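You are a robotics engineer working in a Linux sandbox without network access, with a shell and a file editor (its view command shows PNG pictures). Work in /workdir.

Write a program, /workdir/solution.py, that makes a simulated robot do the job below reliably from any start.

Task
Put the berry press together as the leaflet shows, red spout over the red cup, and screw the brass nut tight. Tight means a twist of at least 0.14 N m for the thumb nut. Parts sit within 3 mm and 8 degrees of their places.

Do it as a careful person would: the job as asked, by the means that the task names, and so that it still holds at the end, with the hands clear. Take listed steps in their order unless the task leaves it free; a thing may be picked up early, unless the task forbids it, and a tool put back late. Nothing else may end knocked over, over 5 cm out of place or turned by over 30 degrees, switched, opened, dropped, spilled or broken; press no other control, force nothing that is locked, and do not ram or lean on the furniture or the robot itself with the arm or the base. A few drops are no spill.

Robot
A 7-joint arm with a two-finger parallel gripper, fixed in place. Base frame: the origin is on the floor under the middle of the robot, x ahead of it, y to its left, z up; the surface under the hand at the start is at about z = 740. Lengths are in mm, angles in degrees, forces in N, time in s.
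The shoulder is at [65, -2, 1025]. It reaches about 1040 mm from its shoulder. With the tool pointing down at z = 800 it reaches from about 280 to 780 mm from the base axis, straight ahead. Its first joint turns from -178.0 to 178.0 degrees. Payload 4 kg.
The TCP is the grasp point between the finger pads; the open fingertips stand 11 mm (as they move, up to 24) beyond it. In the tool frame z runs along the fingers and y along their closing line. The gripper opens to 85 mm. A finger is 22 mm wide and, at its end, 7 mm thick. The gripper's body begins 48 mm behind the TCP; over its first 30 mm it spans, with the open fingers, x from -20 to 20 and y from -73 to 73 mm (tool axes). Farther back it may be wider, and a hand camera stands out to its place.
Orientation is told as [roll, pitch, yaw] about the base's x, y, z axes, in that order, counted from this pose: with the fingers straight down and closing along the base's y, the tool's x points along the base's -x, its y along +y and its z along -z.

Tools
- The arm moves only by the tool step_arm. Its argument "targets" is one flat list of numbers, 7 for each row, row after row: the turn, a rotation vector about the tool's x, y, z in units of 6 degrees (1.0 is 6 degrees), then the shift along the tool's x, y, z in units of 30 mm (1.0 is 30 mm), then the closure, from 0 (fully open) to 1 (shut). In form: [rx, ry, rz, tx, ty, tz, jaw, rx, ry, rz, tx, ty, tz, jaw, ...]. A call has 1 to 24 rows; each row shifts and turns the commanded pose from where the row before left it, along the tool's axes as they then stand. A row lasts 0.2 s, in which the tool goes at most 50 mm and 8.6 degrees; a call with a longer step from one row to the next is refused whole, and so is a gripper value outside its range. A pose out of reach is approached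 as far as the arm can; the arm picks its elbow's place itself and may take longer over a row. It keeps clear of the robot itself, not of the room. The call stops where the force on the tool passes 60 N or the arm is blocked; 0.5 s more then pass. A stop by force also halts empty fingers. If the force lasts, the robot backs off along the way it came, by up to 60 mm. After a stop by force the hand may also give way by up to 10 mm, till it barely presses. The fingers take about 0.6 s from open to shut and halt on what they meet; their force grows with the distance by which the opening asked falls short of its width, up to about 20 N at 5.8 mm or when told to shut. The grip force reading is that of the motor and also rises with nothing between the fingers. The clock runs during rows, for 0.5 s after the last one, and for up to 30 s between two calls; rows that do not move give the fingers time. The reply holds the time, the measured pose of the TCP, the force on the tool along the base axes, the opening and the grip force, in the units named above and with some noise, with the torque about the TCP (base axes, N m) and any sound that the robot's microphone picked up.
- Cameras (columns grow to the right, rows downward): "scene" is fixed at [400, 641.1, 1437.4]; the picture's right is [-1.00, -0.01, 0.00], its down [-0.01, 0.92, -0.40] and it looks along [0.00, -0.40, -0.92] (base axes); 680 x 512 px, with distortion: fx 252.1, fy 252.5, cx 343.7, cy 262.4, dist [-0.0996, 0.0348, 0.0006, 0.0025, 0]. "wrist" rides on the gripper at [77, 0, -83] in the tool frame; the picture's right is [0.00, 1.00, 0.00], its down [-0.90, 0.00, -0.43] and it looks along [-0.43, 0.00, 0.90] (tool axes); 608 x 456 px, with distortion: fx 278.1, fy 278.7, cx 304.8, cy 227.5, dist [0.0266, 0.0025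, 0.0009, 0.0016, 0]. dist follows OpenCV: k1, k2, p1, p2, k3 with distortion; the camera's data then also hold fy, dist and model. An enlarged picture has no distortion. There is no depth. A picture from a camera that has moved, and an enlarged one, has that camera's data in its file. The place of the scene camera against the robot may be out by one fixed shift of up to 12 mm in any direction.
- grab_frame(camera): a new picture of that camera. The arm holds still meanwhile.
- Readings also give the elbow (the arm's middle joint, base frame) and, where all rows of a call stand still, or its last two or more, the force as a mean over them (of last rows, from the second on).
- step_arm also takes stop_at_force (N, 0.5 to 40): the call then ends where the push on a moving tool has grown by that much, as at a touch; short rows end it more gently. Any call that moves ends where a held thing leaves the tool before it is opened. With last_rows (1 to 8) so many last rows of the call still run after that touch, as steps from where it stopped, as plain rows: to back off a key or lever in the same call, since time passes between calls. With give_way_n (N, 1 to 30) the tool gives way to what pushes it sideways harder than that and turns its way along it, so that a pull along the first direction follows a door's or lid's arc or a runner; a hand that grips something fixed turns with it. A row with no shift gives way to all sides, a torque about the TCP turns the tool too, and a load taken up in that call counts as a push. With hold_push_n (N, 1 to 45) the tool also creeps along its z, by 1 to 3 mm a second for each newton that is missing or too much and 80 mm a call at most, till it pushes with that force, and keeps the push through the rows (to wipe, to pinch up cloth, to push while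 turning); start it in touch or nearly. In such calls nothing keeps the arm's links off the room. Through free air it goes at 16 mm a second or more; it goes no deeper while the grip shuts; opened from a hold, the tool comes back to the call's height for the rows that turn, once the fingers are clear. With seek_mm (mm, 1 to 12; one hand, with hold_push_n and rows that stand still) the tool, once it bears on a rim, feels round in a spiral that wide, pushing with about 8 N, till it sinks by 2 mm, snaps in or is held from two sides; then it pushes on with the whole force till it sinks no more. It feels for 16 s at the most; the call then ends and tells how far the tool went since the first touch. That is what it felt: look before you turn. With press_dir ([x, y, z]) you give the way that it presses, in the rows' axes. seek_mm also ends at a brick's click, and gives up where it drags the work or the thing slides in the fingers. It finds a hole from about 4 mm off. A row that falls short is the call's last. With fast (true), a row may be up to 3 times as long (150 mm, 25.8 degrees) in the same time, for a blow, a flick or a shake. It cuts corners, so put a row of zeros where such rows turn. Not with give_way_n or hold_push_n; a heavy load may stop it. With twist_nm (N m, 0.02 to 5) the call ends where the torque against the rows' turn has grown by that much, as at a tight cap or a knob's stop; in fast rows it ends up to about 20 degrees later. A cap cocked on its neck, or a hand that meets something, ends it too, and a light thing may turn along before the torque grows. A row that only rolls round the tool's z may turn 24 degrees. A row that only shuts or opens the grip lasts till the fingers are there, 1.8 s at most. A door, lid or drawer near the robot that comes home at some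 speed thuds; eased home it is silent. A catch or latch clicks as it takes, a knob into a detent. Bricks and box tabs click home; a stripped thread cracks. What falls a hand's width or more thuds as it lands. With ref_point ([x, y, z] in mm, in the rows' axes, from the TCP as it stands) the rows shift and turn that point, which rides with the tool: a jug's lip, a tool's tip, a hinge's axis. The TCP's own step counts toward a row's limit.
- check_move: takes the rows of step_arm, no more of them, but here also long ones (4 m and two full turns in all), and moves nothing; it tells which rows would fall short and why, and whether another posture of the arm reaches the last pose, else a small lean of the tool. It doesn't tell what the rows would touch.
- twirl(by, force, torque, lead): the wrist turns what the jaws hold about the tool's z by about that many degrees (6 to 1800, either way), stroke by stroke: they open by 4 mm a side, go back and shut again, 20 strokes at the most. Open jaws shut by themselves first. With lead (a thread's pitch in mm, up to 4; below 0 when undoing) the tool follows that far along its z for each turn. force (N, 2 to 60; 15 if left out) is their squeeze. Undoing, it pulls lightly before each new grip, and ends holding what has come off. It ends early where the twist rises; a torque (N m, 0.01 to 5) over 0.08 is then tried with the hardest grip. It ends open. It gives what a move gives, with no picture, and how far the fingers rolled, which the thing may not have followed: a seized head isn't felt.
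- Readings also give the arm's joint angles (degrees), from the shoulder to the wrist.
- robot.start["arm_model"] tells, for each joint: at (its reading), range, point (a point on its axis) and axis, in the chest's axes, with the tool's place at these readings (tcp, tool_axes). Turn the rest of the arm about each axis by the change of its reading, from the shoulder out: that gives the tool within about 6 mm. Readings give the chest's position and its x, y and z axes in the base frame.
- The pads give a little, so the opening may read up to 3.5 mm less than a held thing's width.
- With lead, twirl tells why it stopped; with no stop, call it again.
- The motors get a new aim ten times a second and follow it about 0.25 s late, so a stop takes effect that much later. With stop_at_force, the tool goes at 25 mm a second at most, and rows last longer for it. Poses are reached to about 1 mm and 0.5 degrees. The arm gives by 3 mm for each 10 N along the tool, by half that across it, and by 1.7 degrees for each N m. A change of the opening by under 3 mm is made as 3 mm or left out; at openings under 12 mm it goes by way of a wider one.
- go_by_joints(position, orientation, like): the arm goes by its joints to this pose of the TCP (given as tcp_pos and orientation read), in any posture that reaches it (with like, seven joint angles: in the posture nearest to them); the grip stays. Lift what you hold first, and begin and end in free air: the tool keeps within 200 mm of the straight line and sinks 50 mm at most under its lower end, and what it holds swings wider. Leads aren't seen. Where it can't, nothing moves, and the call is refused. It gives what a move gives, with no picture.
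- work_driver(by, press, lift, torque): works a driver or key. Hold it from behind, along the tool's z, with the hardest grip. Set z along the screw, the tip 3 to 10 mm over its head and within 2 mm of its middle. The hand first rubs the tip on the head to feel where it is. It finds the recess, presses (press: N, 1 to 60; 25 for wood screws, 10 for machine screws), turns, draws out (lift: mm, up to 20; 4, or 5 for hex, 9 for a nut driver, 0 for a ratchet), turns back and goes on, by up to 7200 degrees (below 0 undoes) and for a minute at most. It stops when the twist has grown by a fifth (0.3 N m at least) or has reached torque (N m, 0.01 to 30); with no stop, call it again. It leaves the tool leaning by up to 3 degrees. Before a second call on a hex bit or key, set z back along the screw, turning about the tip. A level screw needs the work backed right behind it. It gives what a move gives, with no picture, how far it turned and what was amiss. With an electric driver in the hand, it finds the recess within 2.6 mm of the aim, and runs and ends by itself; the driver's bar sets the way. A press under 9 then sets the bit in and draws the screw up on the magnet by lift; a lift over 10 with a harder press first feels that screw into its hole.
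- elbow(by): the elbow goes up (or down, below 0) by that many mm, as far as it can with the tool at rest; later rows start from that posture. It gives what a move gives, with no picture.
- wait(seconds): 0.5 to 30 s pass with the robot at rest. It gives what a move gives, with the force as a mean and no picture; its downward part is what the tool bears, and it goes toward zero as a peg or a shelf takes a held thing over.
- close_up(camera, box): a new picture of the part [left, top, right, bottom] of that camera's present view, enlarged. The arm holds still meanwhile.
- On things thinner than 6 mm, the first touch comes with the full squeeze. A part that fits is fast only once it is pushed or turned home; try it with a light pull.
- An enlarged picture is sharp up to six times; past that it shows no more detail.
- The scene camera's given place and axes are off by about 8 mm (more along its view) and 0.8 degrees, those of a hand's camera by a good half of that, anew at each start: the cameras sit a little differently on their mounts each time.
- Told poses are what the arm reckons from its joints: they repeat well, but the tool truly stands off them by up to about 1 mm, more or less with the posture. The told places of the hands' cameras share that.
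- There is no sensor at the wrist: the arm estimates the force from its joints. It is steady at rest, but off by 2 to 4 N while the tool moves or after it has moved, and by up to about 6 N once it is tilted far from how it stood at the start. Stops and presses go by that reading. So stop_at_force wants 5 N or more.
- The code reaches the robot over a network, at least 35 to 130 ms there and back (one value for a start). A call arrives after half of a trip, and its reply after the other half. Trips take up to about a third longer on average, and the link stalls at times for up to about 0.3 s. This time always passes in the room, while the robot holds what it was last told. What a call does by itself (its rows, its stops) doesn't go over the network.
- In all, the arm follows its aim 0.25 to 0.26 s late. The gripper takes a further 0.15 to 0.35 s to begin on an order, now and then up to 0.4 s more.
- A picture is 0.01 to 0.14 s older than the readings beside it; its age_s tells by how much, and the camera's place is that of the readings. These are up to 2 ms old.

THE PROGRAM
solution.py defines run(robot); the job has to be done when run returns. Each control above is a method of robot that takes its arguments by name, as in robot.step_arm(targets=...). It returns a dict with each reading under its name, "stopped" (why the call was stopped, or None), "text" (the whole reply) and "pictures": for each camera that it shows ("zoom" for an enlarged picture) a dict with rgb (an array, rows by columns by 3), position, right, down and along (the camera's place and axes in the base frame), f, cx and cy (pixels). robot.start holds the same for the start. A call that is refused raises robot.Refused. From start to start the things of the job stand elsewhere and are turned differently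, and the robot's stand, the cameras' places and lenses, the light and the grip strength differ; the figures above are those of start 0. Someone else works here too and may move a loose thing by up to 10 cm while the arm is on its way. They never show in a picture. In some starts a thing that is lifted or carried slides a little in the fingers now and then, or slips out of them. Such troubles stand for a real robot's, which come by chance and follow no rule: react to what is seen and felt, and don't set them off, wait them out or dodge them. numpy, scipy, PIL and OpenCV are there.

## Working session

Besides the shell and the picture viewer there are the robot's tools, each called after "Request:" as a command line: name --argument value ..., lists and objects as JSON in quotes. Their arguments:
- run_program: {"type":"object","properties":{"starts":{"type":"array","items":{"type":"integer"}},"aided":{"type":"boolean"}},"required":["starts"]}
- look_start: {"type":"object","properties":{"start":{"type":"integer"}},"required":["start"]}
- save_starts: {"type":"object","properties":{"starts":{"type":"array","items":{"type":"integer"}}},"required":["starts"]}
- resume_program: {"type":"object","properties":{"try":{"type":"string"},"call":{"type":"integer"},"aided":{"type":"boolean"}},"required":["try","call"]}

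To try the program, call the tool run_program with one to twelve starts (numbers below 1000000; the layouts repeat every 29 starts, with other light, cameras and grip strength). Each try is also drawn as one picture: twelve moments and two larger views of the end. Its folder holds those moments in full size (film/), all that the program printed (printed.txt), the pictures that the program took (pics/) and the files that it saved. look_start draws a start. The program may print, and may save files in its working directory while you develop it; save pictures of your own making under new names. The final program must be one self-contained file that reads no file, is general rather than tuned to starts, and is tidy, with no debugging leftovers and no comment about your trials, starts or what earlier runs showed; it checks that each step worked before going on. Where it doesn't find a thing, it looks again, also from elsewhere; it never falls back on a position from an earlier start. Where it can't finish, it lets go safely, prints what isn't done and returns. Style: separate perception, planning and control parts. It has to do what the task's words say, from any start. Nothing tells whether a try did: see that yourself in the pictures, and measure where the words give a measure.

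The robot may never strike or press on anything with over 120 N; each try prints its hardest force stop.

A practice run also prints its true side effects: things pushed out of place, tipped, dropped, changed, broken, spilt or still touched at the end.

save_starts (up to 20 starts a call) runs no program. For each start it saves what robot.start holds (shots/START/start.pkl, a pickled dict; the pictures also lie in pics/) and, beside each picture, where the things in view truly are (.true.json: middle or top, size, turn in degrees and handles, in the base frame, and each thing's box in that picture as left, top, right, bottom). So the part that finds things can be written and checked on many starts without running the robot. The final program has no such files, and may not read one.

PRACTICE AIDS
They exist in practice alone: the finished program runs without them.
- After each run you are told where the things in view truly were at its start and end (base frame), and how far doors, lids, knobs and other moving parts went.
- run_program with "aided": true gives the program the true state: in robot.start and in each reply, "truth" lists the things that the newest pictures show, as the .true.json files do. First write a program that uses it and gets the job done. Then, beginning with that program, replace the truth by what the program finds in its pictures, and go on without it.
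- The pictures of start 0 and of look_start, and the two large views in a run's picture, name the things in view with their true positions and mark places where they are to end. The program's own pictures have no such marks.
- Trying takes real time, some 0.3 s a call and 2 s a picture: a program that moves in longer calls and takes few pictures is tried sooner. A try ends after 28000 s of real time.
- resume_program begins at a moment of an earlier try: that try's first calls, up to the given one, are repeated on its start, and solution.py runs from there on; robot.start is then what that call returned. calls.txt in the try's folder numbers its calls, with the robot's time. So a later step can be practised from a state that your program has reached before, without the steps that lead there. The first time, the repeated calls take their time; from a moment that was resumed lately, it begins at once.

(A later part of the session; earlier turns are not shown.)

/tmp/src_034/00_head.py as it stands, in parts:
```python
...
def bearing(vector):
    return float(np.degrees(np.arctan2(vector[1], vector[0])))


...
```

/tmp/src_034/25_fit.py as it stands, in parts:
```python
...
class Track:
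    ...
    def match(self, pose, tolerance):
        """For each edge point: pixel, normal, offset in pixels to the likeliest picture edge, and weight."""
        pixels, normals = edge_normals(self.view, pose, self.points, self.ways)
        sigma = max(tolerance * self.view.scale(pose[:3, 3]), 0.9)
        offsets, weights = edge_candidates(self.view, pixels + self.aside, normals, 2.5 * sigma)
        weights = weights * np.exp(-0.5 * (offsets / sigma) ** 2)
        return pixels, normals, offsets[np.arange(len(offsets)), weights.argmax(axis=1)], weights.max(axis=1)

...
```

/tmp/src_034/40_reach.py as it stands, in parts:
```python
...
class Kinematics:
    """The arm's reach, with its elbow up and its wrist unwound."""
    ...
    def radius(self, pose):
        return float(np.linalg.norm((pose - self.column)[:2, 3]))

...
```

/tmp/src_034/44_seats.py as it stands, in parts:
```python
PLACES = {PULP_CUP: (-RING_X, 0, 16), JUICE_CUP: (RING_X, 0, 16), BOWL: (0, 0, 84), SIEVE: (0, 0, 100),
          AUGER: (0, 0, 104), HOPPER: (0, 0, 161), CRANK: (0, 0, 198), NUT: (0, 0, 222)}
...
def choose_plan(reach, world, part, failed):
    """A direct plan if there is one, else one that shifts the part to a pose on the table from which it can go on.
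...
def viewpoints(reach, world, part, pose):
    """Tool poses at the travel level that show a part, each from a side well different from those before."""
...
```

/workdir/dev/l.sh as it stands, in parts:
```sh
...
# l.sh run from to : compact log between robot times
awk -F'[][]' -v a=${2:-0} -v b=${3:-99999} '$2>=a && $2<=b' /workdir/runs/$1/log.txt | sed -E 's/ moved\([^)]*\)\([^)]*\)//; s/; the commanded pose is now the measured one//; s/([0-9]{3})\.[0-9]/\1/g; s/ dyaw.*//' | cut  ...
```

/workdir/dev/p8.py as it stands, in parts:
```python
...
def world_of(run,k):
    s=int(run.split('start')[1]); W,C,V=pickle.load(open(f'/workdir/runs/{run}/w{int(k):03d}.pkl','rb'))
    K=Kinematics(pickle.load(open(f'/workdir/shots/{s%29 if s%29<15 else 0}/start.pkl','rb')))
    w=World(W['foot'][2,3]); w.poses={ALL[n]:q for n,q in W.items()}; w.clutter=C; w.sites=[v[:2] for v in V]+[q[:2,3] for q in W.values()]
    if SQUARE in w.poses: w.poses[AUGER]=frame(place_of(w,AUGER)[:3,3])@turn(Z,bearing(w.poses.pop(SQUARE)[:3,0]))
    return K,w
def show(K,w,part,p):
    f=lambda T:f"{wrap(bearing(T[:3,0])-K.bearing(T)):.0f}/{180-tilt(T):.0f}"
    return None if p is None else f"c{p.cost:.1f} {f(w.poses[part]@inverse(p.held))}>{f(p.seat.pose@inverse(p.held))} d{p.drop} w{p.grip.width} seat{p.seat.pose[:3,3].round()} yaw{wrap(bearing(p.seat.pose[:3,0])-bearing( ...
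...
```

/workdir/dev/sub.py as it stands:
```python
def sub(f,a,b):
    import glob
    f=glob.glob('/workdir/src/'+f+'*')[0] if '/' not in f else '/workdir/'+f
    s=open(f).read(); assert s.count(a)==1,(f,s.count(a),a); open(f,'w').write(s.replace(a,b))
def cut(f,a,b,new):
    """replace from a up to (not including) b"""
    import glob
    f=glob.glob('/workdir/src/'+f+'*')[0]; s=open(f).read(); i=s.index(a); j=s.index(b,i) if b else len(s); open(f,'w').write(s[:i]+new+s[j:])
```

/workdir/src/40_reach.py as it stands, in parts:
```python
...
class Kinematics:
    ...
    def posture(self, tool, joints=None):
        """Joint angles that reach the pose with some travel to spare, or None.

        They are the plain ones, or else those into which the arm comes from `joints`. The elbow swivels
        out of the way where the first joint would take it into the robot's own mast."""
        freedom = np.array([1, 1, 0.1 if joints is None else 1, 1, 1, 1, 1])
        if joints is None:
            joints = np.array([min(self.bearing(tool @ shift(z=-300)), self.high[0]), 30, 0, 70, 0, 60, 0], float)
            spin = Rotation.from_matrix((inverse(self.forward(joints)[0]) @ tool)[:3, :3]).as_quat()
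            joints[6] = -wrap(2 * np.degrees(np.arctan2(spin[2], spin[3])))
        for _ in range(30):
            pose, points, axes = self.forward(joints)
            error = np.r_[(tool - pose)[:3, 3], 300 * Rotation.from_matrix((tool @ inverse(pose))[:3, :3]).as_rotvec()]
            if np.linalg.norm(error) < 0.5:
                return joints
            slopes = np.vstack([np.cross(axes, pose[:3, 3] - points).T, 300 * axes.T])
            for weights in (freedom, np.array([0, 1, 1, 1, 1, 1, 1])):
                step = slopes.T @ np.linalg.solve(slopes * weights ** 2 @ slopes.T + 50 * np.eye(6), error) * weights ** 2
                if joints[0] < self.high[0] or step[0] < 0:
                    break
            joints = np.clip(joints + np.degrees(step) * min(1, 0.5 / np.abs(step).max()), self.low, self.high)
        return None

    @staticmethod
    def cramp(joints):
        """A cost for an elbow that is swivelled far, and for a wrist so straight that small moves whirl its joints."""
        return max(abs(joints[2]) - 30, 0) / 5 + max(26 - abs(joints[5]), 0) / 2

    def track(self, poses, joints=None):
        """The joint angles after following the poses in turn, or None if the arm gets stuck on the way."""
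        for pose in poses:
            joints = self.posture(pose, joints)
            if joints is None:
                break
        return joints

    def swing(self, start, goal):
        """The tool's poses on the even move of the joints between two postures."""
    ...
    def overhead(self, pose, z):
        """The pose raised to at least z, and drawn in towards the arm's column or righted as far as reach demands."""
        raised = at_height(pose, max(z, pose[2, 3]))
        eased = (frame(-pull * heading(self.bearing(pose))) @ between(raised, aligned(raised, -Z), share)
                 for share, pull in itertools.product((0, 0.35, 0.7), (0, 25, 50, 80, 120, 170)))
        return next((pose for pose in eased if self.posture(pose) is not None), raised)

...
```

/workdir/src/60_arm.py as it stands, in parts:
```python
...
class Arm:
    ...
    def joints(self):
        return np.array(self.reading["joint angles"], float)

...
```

Request:
run_program --starts '[125,126,127,128,129,130,131,132]' --aided true

```text
start 125: the program ran to its end; ended at 1090 s after 520 calls; force stops 0; side effects: none; picture: runs/035_start125/film.png
truly, at the start (base frame, mm): berry press foot middle [314.0, 489.0, 854.0], turned 131.0 degrees; pulp cup middle [174.0, 435.0, 769.0], turned -174.0 degrees; juice cup middle [284.0, 319.0, 769.0], turned 11.0 degrees; press bowl middle [162.0, 670.0, 773.0], turned 39.0 degrees; cone sieve middle [-9.0, 670.0, 774.0], turned 136.0 degrees; auger middle [358.0, 243.0, 806.0], turned -45.0 degrees; hopper middle [482.0, 355.0, 755.0], turned 127.0 degrees; berry press crank middle [80.0, 485.0, 762.0], turned 49.0 degrees; thumb nut middle [462.0, 227.0, 749.0], turned 80.0 degrees
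truly, at the end (base frame, mm): berry press foot middle [314.0, 489.0, 854.0], turned 132.0 degrees; pulp cup middle [374.0, 422.0, 785.0], turned 147.0 degrees; juice cup middle [255.0, 556.0, 785.0], turned 64.0 degrees; press bowl middle [316.0, 489.0, 857.0], turned 132.0 degrees; cone sieve middle [315.0, 490.0, 874.0], turned 89.0 degrees; auger middle [315.0, 489.0, 898.0], turned -80.0 degrees; hopper middle [316.0, 489.0, 916.0], turned 139.0 degrees; berry press crank middle [307.0, 531.0, 957.0], turned 100.0 degrees; thumb nut middle [314.0, 489.0, 964.0], turned 108.0 degrees; leaflet middle [457.0, 679.0, 873.0], turned -46.0 degrees; drying board middle [373.0, 228.0, 763.0], turned -45.0 degrees
truly, parts that move: egg box lid turns from 0 (shut) to 150 (open) degrees: -0 at the start, -0 to -0 on the way, -0 at the end
The press is put together and its nut is tight.
['the arm stopped short: stopped in row 6:', 'the arm stopped short: stopped in row 6:', 'it is no longer where it was', 'the arm stopped short: stopped in row 18'] 190

start 126: the program ran to its end; ended at 972 s after 483 calls; force stops 0; side effects: none; picture: runs/035_start126/film.png
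truly, at the start (base frame, mm): berry press foot middle [405.0, 451.0, 854.0], turned -38.0 degrees; pulp cup middle [145.0, 379.0, 769.0], turned -36.0 degrees; juice cup middle [207.0, 443.0, 769.0], turned -39.0 degrees; press bowl middle [159.0, 633.0, 773.0], turned 5.0 degrees; cone sieve middle [63.0, 471.0, 774.0], turned 175.0 degrees; auger middle [317.0, 172.0, 794.0], turned 72.0 degrees; hopper middle [566.0, 284.0, 755.0], turned -18.0 degrees; berry press crank middle [323.0, 335.0, 762.0], turned -19.0 degrees; thumb nut middle [378.0, 231.0, 749.0], turned -147.0 degrees; leaflet middle [522.0, 600.0, 873.0], turned -45.0 degrees
truly, at the end (base frame, mm): berry press foot middle [405.0, 451.0, 854.0], turned -38.0 degrees; pulp cup middle [335.0, 506.0, 785.0], turned -176.0 degrees; juice cup middle [476.0, 395.0, 785.0], turned -92.0 degrees; press bowl middle [404.0, 452.0, 857.0], turned -38.0 degrees; cone sieve middle [405.0, 451.0, 874.0], turned 121.0 degrees; auger middle [405.0, 451.0, 898.0], turned -132.0 degrees; hopper middle [405.0, 451.0, 916.0], turned 19.0 degrees; berry press crank middle [433.0, 483.0, 957.0], turned 48.0 degrees; thumb nut middle [405.0, 451.0, 964.0], turned -96.0 degrees; leaflet middle [522.0, 600.0, 873.0], turned -45.0 degrees
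truly, parts that move: egg box lid turns from 0 (shut) to 150 (open) degrees: -0 at the start, -0 to -0 on the way, -0 at the end
The press is put together and its nut is tight.
None 162

start 127: the program ran to its end; ended at 983 s after 484 calls; force stops 0; side effects: none; picture: runs/035_start127/film.png
truly, at the start (base frame, mm): berry press foot middle [448.0, 603.0, 854.0], turned -43.0 degrees; pulp cup middle [447.0, 385.0, 769.0], turned -24.0 degrees; juice cup middle [287.0, 402.0, 769.0], turned 145.0 degrees; press bowl middle [222.0, 729.0, 773.0], turned -40.0 degrees; cone sieve middle [218.0, 553.0, 774.0], turned 12.0 degrees; auger middle [474.0, 219.0, 794.0], turned -109.0 degrees; hopper middle [613.0, 393.0, 755.0], turned 150.0 degrees; berry press crank middle [340.0, 482.0, 762.0], turned 111.0 degrees; thumb nut middle [361.0, 315.0, 749.0], turned 22.0 degrees; drying board middle [515.0, 298.0, 763.0], turned -45.0 degrees; egg box lid middle [665.0, 0.0, 814.0], turned to -0.0 degrees (shut 0.0, open 150.0); egg box middle [665.0, 0.0, 773.0], turned 145.0 degrees
truly, at the end (base frame, mm): berry press foot middle [448.0, 603.0, 854.0], turned -43.0 degrees; pulp cup middle [382.0, 665.0, 785.0], turned -97.0 degrees; juice cup middle [515.0, 542.0, 785.0], turned 88.0 degrees; press bowl middle [447.0, 605.0, 857.0], turned -43.0 degrees; cone sieve middle [449.0, 603.0, 874.0], turned -76.0 degrees; auger middle [448.0, 603.0, 898.0], turned 14.0 degrees; hopper middle [448.0, 604.0, 916.0], turned 167.0 degrees; berry press crank middle [490.0, 614.0, 957.0], turned 14.0 degrees; thumb nut middle [448.0, 603.0, 964.0], turned -65.0 degrees; leaflet middle [596.0, 732.0, 873.0], turned -45.0 degrees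; drying board middle [515.0, 298.0, 763.0], turned -45.0 degrees
truly, parts that move: egg box lid turns from 0 (shut) to 150 (open) degrees: -0 at the start, -0 to -0 on the way, -0 at the end
The press is put together and its nut is tight.
None 168

start 128: the program ran to its end; ended at 1006 s after 501 calls; force stops 0; side effects: none; picture: runs/035_start128/film.png
truly, at the start (base frame, mm): berry press foot middle [327.0, 601.0, 854.0], turned -50.0 degrees; pulp cup middle [173.0, 561.0, 769.0], turned 68.0 degrees; juice cup middle [321.0, 377.0, 769.0], turned -11.0 degrees; press bowl middle [185.0, 823.0, 773.0], turned -125.0 degrees; cone sieve middle [91.0, 633.0, 774.0], turned 25.0 degrees; auger middle [392.0, 215.0, 794.0], turned 129.0 degrees; hopper middle [506.0, 380.0, 755.0], turned -11.0 degrees; berry press crank middle [251.0, 439.0, 762.0], turned 65.0 degrees; thumb nut middle [222.0, 502.0, 749.0], turned -125.0 degrees; egg box lid middle [594.0, 0.0, 814.0], turned to -0.0 degrees (shut 0.0, open 150.0); drying board middle [420.0, 277.0, 763.0], turned -38.0 degrees; egg box middle [594.0, 0.0, 773.0], turned 145.0 degrees
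truly, at the end (base frame, mm): berry press foot middle [326.0, 601.0, 854.0], turned -50.0 degrees; pulp cup middle [269.0, 670.0, 785.0], turned -42.0 degrees; juice cup middle [386.0, 533.0, 785.0], turned -61.0 degrees; press bowl middle [325.0, 601.0, 857.0], turned -50.0 degrees; cone sieve middle [327.0, 600.0, 874.0], turned -70.0 degrees; auger middle [327.0, 601.0, 898.0], turned 107.0 degrees; hopper middle [326.0, 600.0, 916.0], turned 44.0 degrees; berry press crank middle [339.0, 560.0, 957.0], turned -73.0 degrees; thumb nut middle [326.0, 601.0, 964.0], turned -130.0 degrees; leaflet middle [533.0, 686.0, 873.0], turned -48.0 degrees; drying board middle [420.0, 277.0, 763.0], turned -38.0 degrees
truly, parts that move: egg box lid turns from 0 (shut) to 150 (open) degrees: -0 at the start, -0 to -0 on the way, -0 at the end
The press is put together and its nut is tight.
None 175

start 129: the program ran to its end; ended at 1096 s after 527 calls; force stops 0; side effects: none; picture: runs/035_start129/film.png
truly, at the start (base frame, mm): berry press foot middle [307.0, 565.0, 854.0], turned -47.0 degrees; pulp cup middle [178.0, 523.0, 769.0], turned 60.0 degrees; juice cup middle [166.0, 404.0, 769.0], turned 121.0 degrees; press bowl middle [109.0, 801.0, 773.0], turned -138.0 degrees; cone sieve middle [87.0, 590.0, 774.0], turned 139.0 degrees; auger middle [336.0, 246.0, 794.0], turned 121.0 degrees; hopper middle [499.0, 386.0, 755.0], turned -24.0 degrees; berry press crank middle [-18.0, 551.0, 762.0], turned -58.0 degrees; thumb nut middle [554.0, 294.0, 749.0], turned 132.0 degrees; drying board middle [394.0, 291.0, 763.0], turned -20.0 degrees
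truly, at the end (base frame, mm): berry press foot middle [307.0, 565.0, 854.0], turned -47.0 degrees; pulp cup middle [246.0, 630.0, 785.0], turned -47.0 degrees; juice cup middle [369.0, 499.0, 785.0], turned 29.0 degrees; press bowl middle [307.0, 566.0, 857.0], turned -47.0 degrees; cone sieve middle [307.0, 565.0, 874.0], turned 65.0 degrees; auger middle [307.0, 565.0, 898.0], turned 87.0 degrees; hopper middle [308.0, 565.0, 916.0], turned 4.0 degrees; berry press crank middle [306.0, 522.0, 957.0], turned -93.0 degrees; thumb nut middle [307.0, 565.0, 964.0], turned 177.0 degrees; leaflet middle [499.0, 686.0, 873.0], turned -48.0 degrees; drying board middle [394.0, 291.0, 763.0], turned -20.0 degrees
truly, parts that move: egg box lid turns from 0 (shut) to 150 (open) degrees: -0 at the start, -0 to -0 on the way, -0 at the end
The press is put together and its nut is tight.
['it is no longer where it was'] 215

start 130: the program ran to its end; ended at 945 s after 482 calls; force stops 0; side effects: none; picture: runs/035_start130/film.png
truly, at the start (base frame, mm): berry press foot middle [363.0, 503.0, 854.0], turned -49.0 degrees; pulp cup middle [159.0, 516.0, 769.0], turned -35.0 degrees; juice cup middle [304.0, 321.0, 769.0], turned -148.0 degrees; press bowl middle [188.0, 703.0, 773.0], turned -130.0 degrees; cone sieve middle [33.0, 544.0, 774.0], turned -115.0 degrees; auger middle [332.0, 208.0, 794.0], turned 170.0 degrees; hopper middle [541.0, 316.0, 755.0], turned 57.0 degrees; berry press crank middle [232.0, 428.0, 762.0], turned -84.0 degrees; thumb nut middle [442.0, 271.0, 749.0], turned -100.0 degrees; drying board middle [419.0, 202.0, 763.0], turned -63.0 degrees; leaflet middle [578.0, 622.0, 873.0], turned -45.0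 degrees
truly, at the end (base frame, mm): berry press foot middle [363.0, 503.0, 854.0], turned -49.0 degrees; pulp cup middle [303.0, 571.0, 785.0], turned -143.0 degrees; juice cup middle [422.0, 435.0, 785.0], turned 148.0 degrees; press bowl middle [362.0, 504.0, 857.0], turned -49.0 degrees; cone sieve middle [363.0, 503.0, 874.0], turned 150.0 degrees; auger middle [363.0, 504.0, 898.0], turned 121.0 degrees; hopper middle [363.0, 503.0, 916.0], turned 68.0 degrees; berry press crank middle [385.0, 467.0, 957.0], turned -60.0 degrees; thumb nut middle [363.0, 503.0, 964.0], turned -73.0 degrees; leaflet middle [578.0, 622.0, 873.0], turned -45.0 degrees; drying board middle [419.0, 202.0, 763.0], turned -63.0 degrees
truly, parts that move: egg box lid turns from 0 (shut) to 150 (open) degrees: -0 at the start, -0 to -0 on the way, -0 at the end
The press is put together and its nut is tight.
None 170

start 131: the program ran to its end; ended at 1055 s after 509 calls; force stops 0; side effects: none; picture: runs/035_start131/film.png
truly, at the start (base frame, mm): berry press foot middle [435.0, 601.0, 854.0], turned -41.0 degrees; pulp cup middle [203.0, 480.0, 769.0], turned -147.0 degrees; juice cup middle [411.0, 448.0, 769.0], turned 140.0 degrees; press bowl middle [205.0, 776.0, 773.0], turned 47.0 degrees; cone sieve middle [117.0, 623.0, 774.0], turned -67.0 degrees; auger middle [472.0, 350.0, 806.0], turned -40.0 degrees; hopper middle [592.0, 431.0, 755.0], turned 147.0 degrees; berry press crank middle [297.0, 481.0, 762.0], turned 140.0 degrees; thumb nut middle [409.0, 298.0, 749.0], turned 71.0 degrees; drying board middle [489.0, 335.0, 763.0], turned -40.0 degrees
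truly, at the end (base frame, mm): berry press foot middle [435.0, 601.0, 854.0], turned -41.0 degrees; pulp cup middle [366.0, 661.0, 785.0], turned 110.0 degrees; juice cup middle [503.0, 543.0, 785.0], turned -156.0 degrees; press bowl middle [434.0, 603.0, 857.0], turned -41.0 degrees; cone sieve middle [436.0, 601.0, 874.0], turned -109.0 degrees; auger middle [434.0, 601.0, 898.0], turned -51.0 degrees; hopper middle [435.0, 602.0, 916.0], turned 136.0 degrees; berry press crank middle [468.0, 629.0, 957.0], turned 39.0 degrees; thumb nut middle [435.0, 601.0, 964.0], turned 166.0 degrees; drying board middle [489.0, 335.0, 763.0], turned -40.0 degrees; leaflet middle [583.0, 760.0, 873.0], turned -45.0 degrees
truly, parts that move: egg box lid turns from 0 (shut) to 150 (open) degrees: -0 at the start, -0 to -0 on the way, -0 at the end
The press is put together and its nut is tight.
['it is no longer where it was'] 182

start 132: the program ran to its end; ended at 1091 s after 520 calls; force stops 0; side effects: none; picture: runs/035_start132/film.png
truly, at the start (base frame, mm): berry press foot middle [360.0, 451.0, 854.0], turned -54.0 degrees; pulp cup middle [79.0, 416.0, 769.0], turned 125.0 degrees; juice cup middle [309.0, 289.0, 769.0], turned 101.0 degrees; press bowl middle [142.0, 621.0, 773.0], turned 97.0 degrees; cone sieve middle [33.0, 506.0, 774.0], turned -136.0 degrees; auger middle [464.0, 233.0, 772.0], turned 6.0 degrees; hopper middle [549.0, 251.0, 755.0], turned -58.0 degrees; berry press crank middle [212.0, 365.0, 762.0], turned 105.0 degrees; thumb nut middle [589.0, 354.0, 749.0], turned 121.0 degrees; leaflet middle [490.0, 627.0, 873.0], turned -42.0 degrees; drying board middle [427.0, 134.0, 763.0], turned -51.0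 degrees
truly, at the end (base frame, mm): berry press foot middle [360.0, 451.0, 854.0], turned -54.0 degrees; pulp cup middle [308.0, 525.0, 785.0], turned -19.0 degrees; juice cup middle [412.0, 378.0, 785.0], turned 61.0 degrees; press bowl middle [359.0, 452.0, 857.0], turned -55.0 degrees; cone sieve middle [361.0, 451.0, 874.0], turned 169.0 degrees; auger middle [360.0, 451.0, 898.0], turned 121.0 degrees; hopper middle [361.0, 451.0, 916.0], turned -23.0 degrees; berry press crank middle [383.0, 414.0, 957.0], turned -59.0 degrees; thumb nut middle [360.0, 451.0, 964.0], turned 127.0 degrees; leaflet middle [490.0, 627.0, 873.0], turned -42.0 degrees; drying board middle [427.0, 134.0, 763.0], turned -51.0 degrees
truly, parts that move: egg box lid turns from 0 (shut) to 150 (open) degrees: -0 at the start, -0 to -0 on the way, -0 at the end
The press is put together and its nut is tight.
['it is no longer where it was'] 209
```

```bash
cd /workdir; for s in 125 129 131 132; do echo "== $s"; grep -B2 -A3 "MISHAP \(it\|the arm\)" runs/035_start$s/log.txt | grep -v shut| sed -E 's/ moved\([^)]*\)\([^)]*\)//; s/; the commanded pose is now the measured one//; s/ dyaw.*//; s/([0-9]{3})\.[0-9]/\1/g' | cut -c1-170; done
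```

```text
== 125
[0] MISHAP the robot refused go_by_joints: it found no way there; nothing moved
[2]   follow False  off(9.8 -46.2 -11.4) 43.7deg at (-47 419 1079) F (0.7 -1.6 1.0) w 85.3 (82 8 -26 94 5 65 36) stopped in row 6: the arm was blocked (arm near the robot
[2] MISHAP the arm stopped short: stopped in row 6: the arm was blocked (arm near the robot's body)
[2]   REFUSED go_by_joints it found no way there; nothing moved (82 8 -26 94 5 65 36) (82 4 -30 102 4 44 -3)
[2] MISHAP the robot refused go_by_joints: it found no way there; nothing moved
[5]   follow False  off(13.0 -6.3 -4.5) 9.4deg at (-91 445 1086) F (-0.4 -2.2 0.8) w 85.3 (57 10 -59 99 14 50 -2) stopped in row 6: the arm was blocked (arm near the robo
[5] MISHAP the arm stopped short: stopped in row 6: the arm was blocked (arm near the robot's body)
[5]    go_by_joints (57 10 -59 99 14 50 -2) -> (54 3 -5 103 0 44 -0) (399 58.4) 3.3 
[10] detect foot 1 ['0.89(315 491)', '0.45(356 444)', '0.41(280 531)']
[18]    go_by_joints (82 50 -25 31 8 88 38) -> (84 43 -34 55 56 97 -104) (181 129) 8.1 
--
[185] PLAN juice cup c1.8 111/35>-60/35 d0 S0 play10 seat(254 556 756)
[193] o11 approach juice cup s0.01 c0.00 at(283 321 740) tilt 0.1 err(40.2 -66.9 0.0) ttilt 0
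[194] MISHAP it is no longer where it was
[215] o12 inspect juice cup s0.04 c0.00 at(284 317 735) tilt 9.9 err(40.5 -75.2 -4.7) ttilt 0
[256]   REFUSED go_by_joints it found no way there; nothing moved (46 12 -3 92 -0 98 3) (82 11 -29 100 34 86 -123)
[256] MISHAP the robot refused go_by_joints: it found no way there; nothing moved
[261]   follow False  off(8.3 -6.3 0.1) 3.7deg at (134 326 1070) F (-0.7 -0.1 2.1) w 85.3 (77 11 -31 99 33 88 -118) stopped in row 18: the arm was blocked (arm near the r
[261] MISHAP the arm stopped short: stopped in row 18: the arm was blocked (arm near the robot's body)
[261]    go_by_joints (77 11 -31 99 33 88 -118) -> (51 8 -3 96 -0 92 4) (134 75.0) 6.9 
[276] detect juice cup 3 ['0.76(242 388)']
[294] o13 inspect juice cup s0.98 c0.99 at(243 387 739) tilt 0.1 err(0.6 -0.4 -0.3) ttilt 0
== 129
[666] o69 approach nut s0.79 c0.95 at(555 293 740) tilt 0.3 err(1.0 -0.3 0.5) ttilt 0
[669] o70 approach nut s0.12 c0.00 at(554 290 740) tilt 0.3 err(-19.1 -84.1 0.5) ttilt 0
[670] MISHAP it is no longer where it was
[692] o71 inspect nut s0.11 c0.00 at(561 294 756) tilt 169 err(-14.5 -81.5 -2.3) ttilt 0
[738] detect nut 3 ['0.75(574 375)', '0.22(460 156)']
[756] o72 inspect nut s0.80 c0.94 at(574 374 739) tilt 0.9 err(0.3 -0.5 -0.5) ttilt 0
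== 131
[119] PLAN pulp cup c0.5 -44/20>-46/20 d0 S0 play10 seat(366 660 756)
[136] o3 approach pulp cup s0.20 c0.01 at(205 485 740) tilt 0.2 err(-19.6 -50.4 0.1) ttilt 0
[138] MISHAP it is no longer where it was
[154] o4 inspect pulp cup s0.39 c0.02 at(168 473 759) tilt 86.4 err(-35.3 -43.3 -7.7) ttilt 0
[185] detect pulp cup 3 ['0.78(224 536)', '0.32(186 309)', '0.32(197 263)']
[199] o5 inspect pulp cup s0.96 c0.65 at(224 536 739) tilt 0.1 err(-0.6 0.5 -0.3) ttilt 0
== 132
[572] PLAN crank c6.4 41/20>-115/20 d0 S0 play10 seat(359 451 938)
[584] o59 approach crank s0.04 c0.44 at(226 324 740) tilt 0.1 err(-50.8 -12.9 0.6) ttilt 0
[586] MISHAP it is no longer where it was
[602] o60 inspect crank s0.31 c0.49 at(252 336 741) tilt 8.3 err(-48.7 -30.3 7.6) ttilt 0
[650] detect crank 3 ['0.86(254 337)', '0.35(297 514)', '0.32(254 337)']
[664] o61 inspect crank s0.89 c0.92 at(254 336 741) tilt 0.1 err(0.2 0.5 1.7) ttilt 0
```

```bash
cd /workdir && python - <<'EOF'
import glob,re,numpy as np
ok=set();bad=set()
for f in glob.glob('/workdir/runs/0[23]*_start*/log.txt'):
    for l in open(f):
        js=[tuple(int(float(x)) for x in m.split()) for m in re.findall(r'\(((?:-?\d+ ){6}-?\d+)\)',l)]
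        if 'REFUSED' in l and len(js)==2: bad.add(('R',)+js[1]); ok.add(js[0])
        elif 'near the robot' in l or 'near the r' in l: bad.add(('B',)+js[0])
        else: ok.update(js)
o=sorted({(j[0]-j[2],j[1],j[0],j[3]) for j in ok if j[0]-j[2]>98})
import itertools
print('ok (j1-j3,j2,j1,j4), least j2 for each band')
for k,g in itertools.groupby(o,key=lambda t:t[0]//4*4): print(k,sorted(g,key=lambda t:t[1])[:4])
print('bad',sorted({(b[0],b[1]-b[3],b[2],b[1],b[4]) for b in bad if b[1]-b[3]>85}))
EOF
```

```text
Traceback (most recent call last):
  File "<stdin>", line 7, in <module>
IndexError: list index out of range
```

View /workdir/runs/035_start125/film.png

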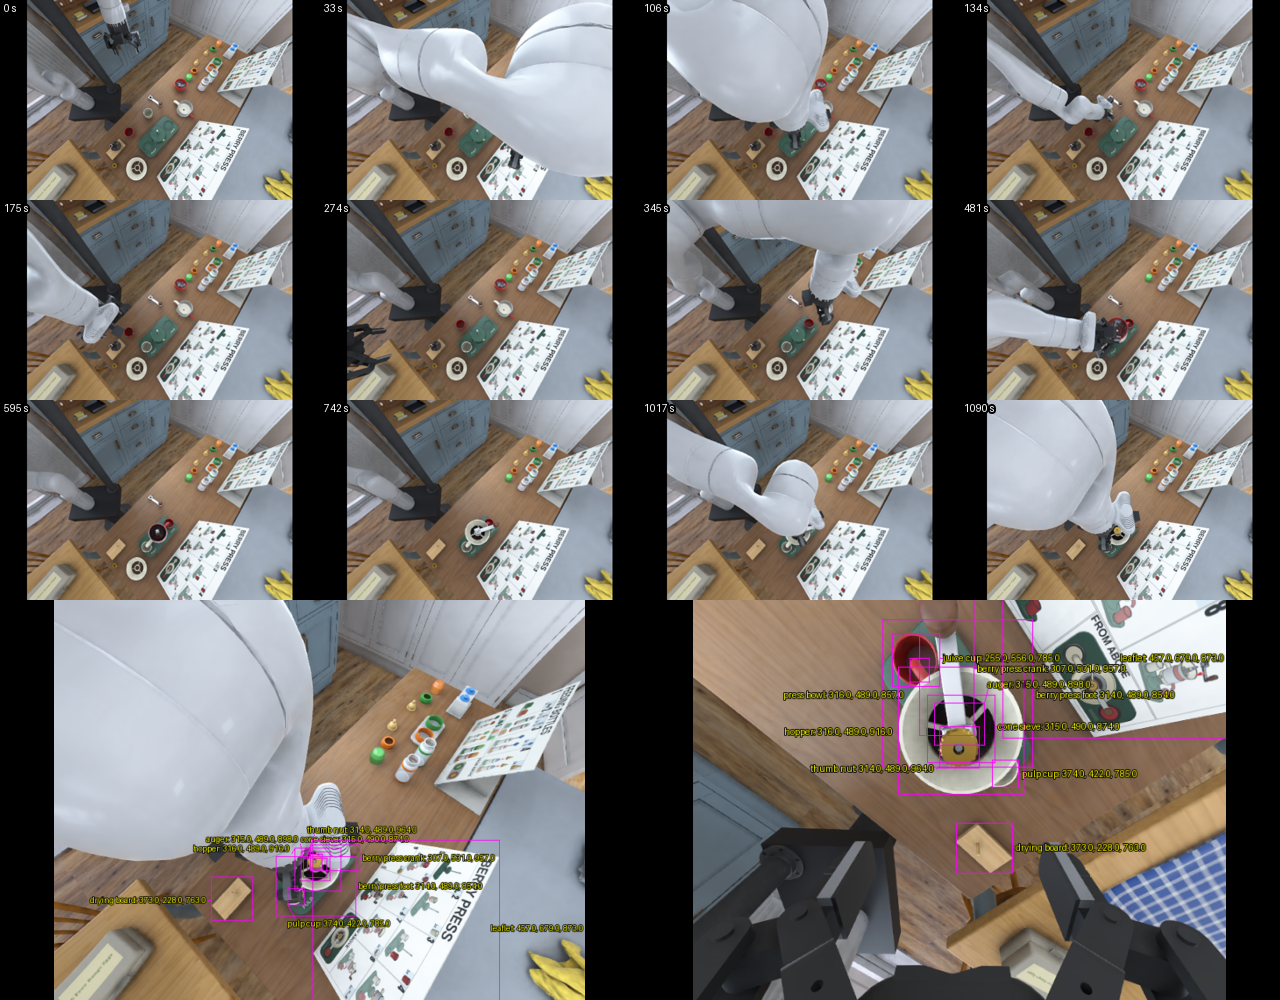

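```bash
cd /workdir && python - <<'EOF'
import glob,re,numpy as np,itertools
ok=set();bad=set()
for f in glob.glob('/workdir/runs/0[23]*_start*/log.txt'):
    for l in open(f):
        js=[tuple(int(float(x)) for x in m.split()) for m in re.findall(r'\(((?:-?\d+ ){6}-?\d+)\)',l)]
        if not js: continue
        if 'REFUSED' in l and len(js)==2: bad.add(('R',)+js[1]); ok.add(js[0])
        elif 'near the r' in l: bad.add(('B',)+js[0])
        else: ok.update(js)
o=sorted({(j[0]-j[2],j[1],j[0],j[3]) for j in ok if j[0]-j[2]>94})
print('ok (j1-j3,j2,j1,j4), least j2 for each band')
for k,g in itertools.groupby(o,key=lambda t:t[0]//4*4): print(k,sorted(g,key=lambda t:t[1])[:5])
print('bad',sorted({(b[0],b[1]-b[3],b[2],b[1],b[4]) for b in bad if b[1]-b[3]>85}))
EOF
```

```text
ok (j1-j3,j2,j1,j4), least j2 for each band
92 [(95, 44, 81, 84), (95, 54, 74, 65), (95, 55, 72, 86), (95, 55, 74, 64), (95, 56, 74, 61)]
96 [(97, 3, 89, 103), (98, 4, 83, 103), (98, 5, 66, 107), (98, 10, 65, 108), (98, 10, 81, 97)]
100 [(100, 4, 73, 107), (101, 4, 75, 107), (101, 4, 76, 107), (101, 4, 84, 102), (101, 4, 85, 102)]
104 [(104, 13, 78, 99), (105, 13, 78, 100), (106, 14, 78, 100), (106, 15, 76, 103), (105, 18, 80, 88)]
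108 [(108, 8, 82, 94), (108, 11, 77, 99), (110, 11, 79, 100), (109, 12, 85, 88), (110, 16, 64, 90)]
112 [(113, 20, 82, 97), (114, 20, 84, 97), (114, 21, 82, 96), (113, 24, 83, 92), (114, 25, 86, 92)]
116 [(117, 9, 54, 102), (118, 9, 54, 102), (116, 10, 57, 99), (118, 10, 52, 101), (118, 10, 52, 102)]
120 [(120, 11, 50, 102), (123, 20, 82, 82), (122, 21, 82, 82), (120, 27, 84, 91), (121, 27, 93, 88)]
124 [(125, 20, 77, 101), (124, 21, 83, 82), (125, 23, 74, 101), (127, 34, 84, 81), (127, 34, 99, 77)]
128 [(130, 21, 72, 103), (130, 27, 88, 91), (130, 30, 84, 88), (128, 39, 90, 82), (128, 43, 82, 48)]
132 [(133, 24, 85, 97), (134, 32, 83, 88), (132, 42, 84, 70), (132, 50, 83, 54), (132, 53, 83, 48)]
136 [(137, 21, 60, 108), (137, 22, 32, 109), (137, 22, 33, 108), (137, 22, 33, 109), (137, 22, 37, 113)]
140 [(140, 22, 59, 105), (140, 22, 59, 106), (140, 23, 60, 105), (140, 23, 64, 108), (141, 23, 59, 106)]
144 [(145, 26, 68, 104), (144, 35, 94, 86), (147, 36, 94, 85), (144, 38, 104, 75), (147, 59, 76, 57)]
148 [(151, 30, 62, 110), (150, 41, 107, 71), (149, 50, 83, 50), (149, 84, 6, 83)]
152 [(153, 30, 68, 107), (155, 31, 69, 108), (155, 32, 69, 108)]
156 [(156, 30, 78, 92), (157, 38, 83, 94), (157, 38, 83, 95), (157, 39, 105, 79)]
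168 [(171, 90, 12, 94), (171, 94, 12, 97)]
bad [('B', 108, 8, 82, 94), ('B', 108, 11, 77, 99), ('B', 116, 10, 57, 99), ('R', 86, 16, 82, 98), ('R', 87, 27, 82, 81), ('R', 87, 27, 82, 82), ('R', 90, 15, 81, 99), ('R', 90, 16, 81, 99), ('R', 92, 30, 82, 76), ('R', 92, 30, 82, 77), ('R', 96, 11, 82, 93), ('R', 96, 24, 96, 89), ('R', 97, 22, 97, 92), ('R', 100, 8, 100, 102), ('R', 100, 11, 100, 99), ('R', 101, 14, 101, 94), ('R', 101, 32, 101, 75), ('R', 103, 3, 103, 103), ('R', 103, 13, 82, 91), ('R', 103, 15, 103, 85), ('R', 103, 24, 103, 88), ('R', 103, 61, 79, 83), ('R', 105, 4, 82, 102), ('R', 105, 10, 82, 96), ('R', 105, 27, 105, 83), ('R', 106, 21, 106, 92), ('R', 106, 27, 106, 82), ('R', 107, 2, 107, 104), ('R', 108, 28, 108, 81), ('R', 109, 9, 82, 104), ('R', 109, 11, 82, 100), ('R', 111, 11, 82, 100), ('R', 111, 15, 111, 101), ('R', 112, 4, 82, 102), ('R', 112, 5, 82, 102), ('R', 112, 6, 82, 101), ('R', 112, 25, 112, 87), ('R', 114, 4, 114, 107), ('R', 114, 8, 82, 111), ('R', 115, 14, 115, 99), ('R', 115, 24, 115, 87), ('R', 115, 31, 115, 76), ('R', 115, 52, 115, 36), ('R', 118, 25, 118, 86), ('R', 119, 14, 119, 94), ('R', 119, 17, 119, 98), ('R', 120, 23, 120, 90), ('R', 120, 29, 120, 79), ('R', 121, 29, 121, 79), ('R', 122, 18, 82, 102), ('R', 123, 19, 123, 95), ('R', 123, 43, 123, 55), ('R', 124, 40, 124, 60), ('R', 125, 16, 82, 104), ('R', 126, 32, 126, 75), ('R', 131, 10, 82, 112), ('R', 131, 12, 82, 110), ('R', 131, 21, 131, 92), ('R', 132, 8, 82, 113), ('R', 140, 15, 82, 110), ('R', 145, 19, 145, 95), ('R', 147, 22, 147, 90), ('R', 148, 24, 148, 88), ('R', 152, 16, 82, 112), ('R', 152, 23, 82, 106)]
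```

```bash
cd /workdir && cat dev/p8.py && python - <<'EOF'
exec(open('/workdir/dev/sub.py').read())
sub('40', """            if np.linalg.norm(error) < 0.5:
                return joints
""", """            if np.linalg.norm(error) < 0.5:
                return None if self.grazes_mast(joints) else joints
""")
sub('40', """    @staticmethod
    def cramp(joints):""", """    @staticmethod
    def grazes_mast(joints):
        \"\"\"Whether the forearm points far to the left from an elbow that is still beside the robot's mast.\"\"\"
        return joints[0] - joints[2] > 102 and joints[1] < 20

    @staticmethod
    def cramp(joints):""")
sub('40', """and drawn in towards the arm's column or righted as far as reach demands.""", """and drawn in, pushed out or righted as far as reach demands.""")
sub('40', "(0, 25, 50, 80, 120, 170)))", "(0, 25, 50, 80, 120, 170, -40, -80)))")
EOF
```

```text
"""Plans for traced worlds: run:w:part ..."""
exec(open('/workdir/dev/sv.py').read())
import os
def world_of(run,k):
    s=int(run.split('start')[1]); W,C,V=pickle.load(open(f'/workdir/runs/{run}/w{int(k):03d}.pkl','rb'))
    K=Kinematics(pickle.load(open(f'/workdir/shots/{s%29 if s%29<15 else 0}/start.pkl','rb')))
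    w=World(W['foot'][2,3]); w.poses={ALL[n]:q for n,q in W.items()}; w.clutter=C; w.sites=[v[:2] for v in V]+[q[:2,3] for q in W.values()]
    if SQUARE in w.poses: w.poses[AUGER]=frame(place_of(w,AUGER)[:3,3])@turn(Z,bearing(w.poses.pop(SQUARE)[:3,0]))
    return K,w
def show(K,w,part,p):
    f=lambda T:f"{wrap(bearing(T[:3,0])-K.bearing(T)):.0f}/{180-tilt(T):.0f}"
    return None if p is None else f"c{p.cost:.1f} {f(w.poses[part]@inverse(p.held))}>{f(p.seat.pose@inverse(p.held))} d{p.drop} w{p.grip.width} seat{p.seat.pose[:3,3].round()} yaw{wrap(bearing(p.seat.pose[:3,0])-bearing(w.poses[FOOT][:3,0])):.0f}"
if __name__=='__main__':
  for a in sys.argv[1:]:
    run,k,name=a.split(':'); K,w=world_of(run,k); part=[p for p in PLACES if p.name.startswith(name)][0]
    t=time.time(); print(a,show(K,w,part,choose_plan(K,w,part,[])),f'{time.time()-t:.1f}s')
```

```bash
cd /workdir && cat > dev/p9.py <<'EOF'
__name__='x'
exec(open('/workdir/dev/p8.py').read())
import re
jobs=[]
for f in sorted(glob.glob('/workdir/runs/03[345]_start*/log.txt')):
    n=0
    for l in open(f):
        m=re.match(r'\[\d+\] o(\d+) ',l)
        if m: n=int(m[1])
        m=re.match(r'\[\d+\] PLAN (\w+)',l)
        if m: jobs.append((f.split('/')[-2],n,m[1]))
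new=Kinematics.grazes_mast
for run,k,name in jobs[int(sys.argv[1])::2]:
    K,w=world_of(run,k); part=[p for p in PLACES if p.name.startswith(name)][0]
    if K.bearing(w.poses[part])<74: continue
    out=[]
    for g in (lambda j:False,new):
        Kinematics.grazes_mast=staticmethod(g); out.append((show(K,w,part,choose_plan(K,w,part,[])),len(list(viewpoints(K,w,part,w.poses[part])))))
    print(run,name,round(K.bearing(w.poses[part])),round(K.radius(w.poses[part])),'same' if out[0][0]==out[1][0] else (out[0][0],out[1][0]),out[0][1],out[1][1],flush=True)
EOF
(OMP_NUM_THREADS=1 python dev/p9.py 0 > /tmp/p0.txt & OMP_NUM_THREADS=1 python dev/p9.py 1 > /tmp/p1.txt; wait); cat /tmp/p0.txt /tmp/p1.txt | grep -v same | cut -c1-200; cat /tmp/p0.txt /tmp/p1.txt | grep same | awk '{print $(NF-1)">"$NF}' | tr '\n' ' '
```

```text
9>9 11>11 19>16 22>19 19>17 20>18 14>12 19>17 21>18 13>11 10>10 12>10 20>18 22>19 11>11 21>17 22>20 13>11 18>15 20>17 22>20 12>12 16>14 20>17 16>14 22>20 21>18 20>18 13>12 13>12 13>11 8>8 7>7 13>11 20>18 11>11 12>10 21>19 21>19 10>10 22>19 12>11 21>18 18>15 12>10 11>11 21>19 7>7 22>20 8>8 20>17 19>16 9>9 17>14 16>14 
```

```bash
cd /workdir && cat src/10_mesh.py src/15_shapes.py; cat src/*.py > /tmp/s.py; python - <<'EOF'
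import ast,re,collections
s=open('/tmp/s.py').read(); t=ast.parse(s)
names=collections.Counter(re.findall(r'[A-Za-z_]\w*',s))
defs=set()
for n in ast.walk(t):
    if isinstance(n,(ast.FunctionDef,ast.ClassDef)): defs.add(n.name)
    if isinstance(n,ast.Name) and isinstance(n.ctx,ast.Store): defs.add(n.id)
    if isinstance(n,ast.Attribute) and isinstance(n.ctx,ast.Store): defs.add(n.attr)
    if isinstance(n,ast.alias): defs.add(n.asname or n.name)
    if isinstance(n,ast.arg): defs.add(n.arg)
print('once:',[d for d in defs if names[d]<2])
for f in ast.walk(t):
    if isinstance(f,ast.FunctionDef):
        st={n.id for n in ast.walk(f) if isinstance(n,ast.Name) and isinstance(n.ctx,ast.Store)}|{a.arg for a in f.args.args}
        ld={n.id for n in ast.walk(f) if isinstance(n,ast.Name) and isinstance(n.ctx,ast.Load)}
        u=st-ld-{'_','self'}
        if u: print('unused',f.name,u)
L=[len(l) for l in s.split('\n')]; print('lines',len(L),'>120',sum(x>120 for x in L),'>130',sum(x>130 for x in L),max(L))
EOF
```

```text
class Mesh:
    """Quadrilaterals with a colour each, and the edges between them that a picture may show."""

    FIELDS = ("faces", "normals", "colours", "edges", "sides", "creased")

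    def __init__(self, *arrays):
        self.faces, self.normals, self.colours, self.edges, self.sides, self.creased = arrays

    def __add__(self, other):
        return Mesh(*(np.concatenate([getattr(self, f), getattr(other, f)]) for f in self.FIELDS))

    def at(self, pose):
        spin = pose[:3, :3].T
        return Mesh(apply(pose, self.faces), self.normals @ spin, self.colours,
                    apply(pose, self.edges), self.sides @ spin, self.creased)

    def blank(self):
        """The same surface, hiding what is behind it but with no edges to look for."""
        return Mesh(self.faces, self.normals, self.colours, self.edges[:0], self.sides[:0], self.creased[:0])

    def scatter(self, spacing):
        """Points spread evenly over the surface, with the index of the face of each."""
        a, b, c, d = self.faces.transpose(1, 0, 2)
        area = np.linalg.norm(np.cross(c - a, d - b), axis=1) / 2
        rng = np.random.default_rng(0)
        index = rng.choice(len(area), int(6 * area.sum() / spacing ** 2) + 50, p=area / area.sum())
        u, v = rng.random((2, len(index), 1))
        points = (a[index] * (1 - u) + b[index] * u) * (1 - v) + (d[index] * (1 - u) + c[index] * u) * v
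        keep = np.unique(np.floor(points / spacing), axis=0, return_index=True)[1]
        return points[keep], index[keep]


def loft(loops, colours):
    """The surface through closed loops that run anticlockwise and rise along its outside."""
    loops = np.asarray(loops, float)
    following = np.roll(loops, -1, axis=1)
    faces = np.stack([loops[:-1], following[:-1], following[1:], loops[1:]], axis=2)
    normals = unit(np.cross(faces[:, :, 2] - faces[:, :, 0], faces[:, :, 3] - faces[:, :, 1]))
    paint = np.broadcast_to(np.reshape(colours, (-1, 1)), faces.shape[:2])
    edges = np.concatenate([faces[1:, :, :2].reshape(-1, 2, 3), faces[:, :, ::3].reshape(-1, 2, 3)])
    sides = np.concatenate([np.stack([normals[:-1], normals[1:]], axis=2).reshape(-1, 2, 3),
                            np.stack([np.roll(normals, 1, axis=1), normals], axis=2).reshape(-1, 2, 3)])
    creased = np.sum(sides[:, 0] * sides[:, 1], axis=1) < np.cos(np.radians(35))
    repainted = (paint[:-1] != paint[1:]).ravel()
    creased[:len(repainted)] |= repainted
    return Mesh(faces.reshape(-1, 4, 3), normals.reshape(-1, 3), paint.ravel(), edges, sides, creased)


def circle(radius, z, count=48):
    return np.array([radius * heading(a) + z * Z for a in np.arange(count) * 360 / count])


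def lathe(profile, colours, count=48):
    return loft([circle(radius, z, count) for radius, z in profile], colours)


def rectangle(x, y, z):
    return np.array([[x, y, z], [-x, y, z], [-x, -y, z], [x, -y, z]], float)


def rounded(x, y, radius, z):
    corners = rectangle(x - radius, y - radius, z)
    return np.array([corner + radius * heading(90 * i + a) for i, corner in enumerate(corners)
                     for a in np.linspace(0, 90, 7)])


def box(low, high, colour):
    x, y, z = (np.array(high, float) - low) / 2
    loops = [rectangle(0, 0, -z), rectangle(x, y, -z), rectangle(x, y, z), rectangle(0, 0, z)]
    return loft(loops, colour).at(frame((np.array(high, float) + low) / 2))


def pipe(path, radius, colour):
    """A round pipe along (x, z) points, shut at its far end."""
    points = np.array([[x, 0, z] for x, z in path], float)
    rings = [apply(aligned(frame(p), way), circle(radius, 0, 16))
             for p, way in zip(points, unit(np.gradient(points, axis=0)))]
    return loft(rings + [np.tile(points[-1], (16, 1))], colour)


GREEN, RED, CREAM, DARK, BRASS, BIRCH, WOOD, STEEL, CLEAR, GAUZE = range(10)
RING_X = 90.0
ROD_TOP = 227.5
CAMERA = np.array([77.0, 0, -83])


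def rod_shape(bottom):
    return lathe([(4, bottom), (4, ROD_TOP - 2.5), (2.9, ROD_TOP), (0, ROD_TOP)], STEEL, 24)


def foot_shape():
    """Origin under the rod, x towards the juice ring, the key on the -y side."""
    plate = loft([rounded(128, 62, 30, 0), rounded(128, 62, 30, 13), rounded(126, 60, 28, 15),
                  rounded(0, 0, 0, 15)], GREEN)
    ring = lathe([(29, 14), (29, 20), (27, 20), (27, 14)], GREEN, 32)
    column = lathe([(46, 14), (46, 15), (31, 29), (29, 39), (31, 64), (40, 79), (40, 92), (38, 94), (0, 94)], GREEN)
    key = loft([rectangle(6.5, 4, 76.5), rectangle(6.5, 4, 87), rectangle(5, 2.5, 90), rectangle(0, 0, 90)], BRASS)
    return plate + ring.at(shift(RING_X)) + ring.at(shift(-RING_X)) + column + rod_shape(93) + key.at(shift(y=-43))


def cup_shape(colour):
    return lathe([(0, 0), (24.2, 0), (28, 58), (25.4, 58), (22.3, 3), (0, 3)], colour)


def bowl_shape():
    """The red spout points along x."""
    body = lathe([(4.6, 16), (4.6, 12), (41, 12), (41, 0), (46.5, 0), (46.5, 15), (46.3, 66.4), (43.9, 66.4), (42.9, 16),
                  (4.6, 16), (4.6, 12)], [CREAM] * 5 + [CLEAR] * 3 + [CREAM] * 2)
    return body + pipe([(44, 27), (74, 21), (84, 11)], 6, RED) + pipe([(-44, 30), (-76, 23), (-83, 13)], 9.3, CREAM)


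def sieve_shape():
    return lathe([(4.8, 3), (4.8, 0), (20.2, 0), (21.2, 3), (40, 38), (42.2, 38), (42.2, 68), (39.7, 68), (39.7, 38),
                  (18.8, 3), (4.8, 3), (4.8, 0)], [RED] * 3 + [GAUZE] + [RED] * 4 + [GAUZE] + [RED] * 2)


def square_shape():
    """The auger's driving end, in the auger's frame."""
    return loft([rectangle(7, 7, 93), rectangle(7, 7, 106), rectangle(5.8, 5.8, 108), rectangle(0, 0, 108)], STEEL)


def auger_shape():
    """Only what looks the same from all sides has edges."""
    core = lathe([(0, 0), (10.5, 0), (26, 43), (11, 56), (11, 94), (0, 94)], DARK, 40)
    flight = lathe([(11, 4), (15, 6), (28, 36), (25, 39)], DARK, 24).blank()
    return core + flight + square_shape().blank() + lathe([(4.5, 108.1), (4.4, 108.1), (4.4, 108)], STEEL, 24)


def hopper_shape():
    funnel = lathe([(34.7, 8), (34.7, 0), (38.3, 0), (38.6, 5), (57.3, 30.6), (53.4, 30.6), (34.7, 8), (34.7, 0)], CREAM)
    return funnel + lathe([(11.4, 9.5), (11.4, 0), (16, 0), (16, 9.5), (11.4, 9.5), (11.4, 0)], CREAM, 32)


def crank_shape():
    """Origin under the socket, the arm along x."""
    socket = loft([rectangle(s, s, z) for s, z in ((7.3, 15), (7.3, 0), (12.6, 0), (12.6, 15), (7.3, 15), (7.3, 0))], STEEL)
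    knob = lathe([(5, 5), (11.8, 22), (11.8, 39), (10.6, 43), (7, 45), (0, 45)], WOOD, 24)
    return socket + box((12, -7.8, 0), (93, 7.8, 4), STEEL) + knob.at(shift(84.7))


def nut_shape():
    return lathe([(4.5, 19), (4.5, 0), (9.2, 0), (9.2, 5), (13.5, 5), (14.7, 7), (14.7, 17), (13.5, 19), (4.5, 19), (4.5, 0)],
                 BRASS, 32)


def board_shape():
    """The drying board with its peg."""
    return box((-55, -30, 0), (55, 30, 12), BIRCH) + lathe([(3, 11), (3, 47), (0, 47)], BIRCH, 12).at(shift(-22))


def fingertip_reach(opening):
    """How far the fingertips stand beyond the TCP; they swing outward as they shut."""
    return float(np.sqrt(57.5 ** 2 - (opening / 2 - 5.5) ** 2)) - 33.0


def pads_shape():
    """The ends of the wide open fingers with their rubber facings, in the tool frame."""
    pad = box((-11, 42.6, -26), (11, 44.2, 10.4), DARK) + box((-11, 44.2, -26), (11, 49, 10.4), DARK)
    return pad + pad.at(turn(Z, 180))


def hand_shape(opening):
    """The gripper, its camera and the wrist, in the tool frame."""
    tip, y = fingertip_reach(opening), opening / 2
    knuckle = np.array([0, 55 + opening * 0.085, -64 - opening * 0.275])
    finger = box((-11, y, tip - 38), (11, y + 7.5, tip), DARK) + box((-8, y + 7, tip - 45), (8, y + 14, tip - 4), DARK)
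    for start, end, width in (((0, y + 8, tip - 42), (0, y + 26, tip - 51), 14), ((0, y + 26, tip - 51), knuckle, 14),
                              ((0, y + 8, tip - 44), (0, 13, -78), 20)):
        way = np.array(end, float) - start
        link = box((-width, -6, -5), (width, 6, np.linalg.norm(way) + 5), DARK)
        finger += link.at(frame(start) @ turn(X, -np.degrees(np.arctan2(way[1], way[2]))))
    palm = loft([rectangle(30, 42, -90), rectangle(20, 40, -78), rectangle(16, 26, -48), rectangle(0, 0, -48)], DARK)
    wrist = lathe([(47, -360), (47, -150), (39, -125), (39, -80), (0, -80)], DARK, 12)
    fittings = box((-60, -20, -120), (-36, 20, -72), DARK) + box((38, -47, -175), (82, 47, -125), DARK)
    camera = box((-17, -17, -32), (17, 17, -1), DARK).at(frame(CAMERA) @ turn(Y, -25.5))
    return finger + finger.at(turn(Z, 180)) + palm + wrist + fittings, camera

once: ['on_level', '__add__']
unused carve {'tally'}
lines 2038 >120 42 >130 8 135
```

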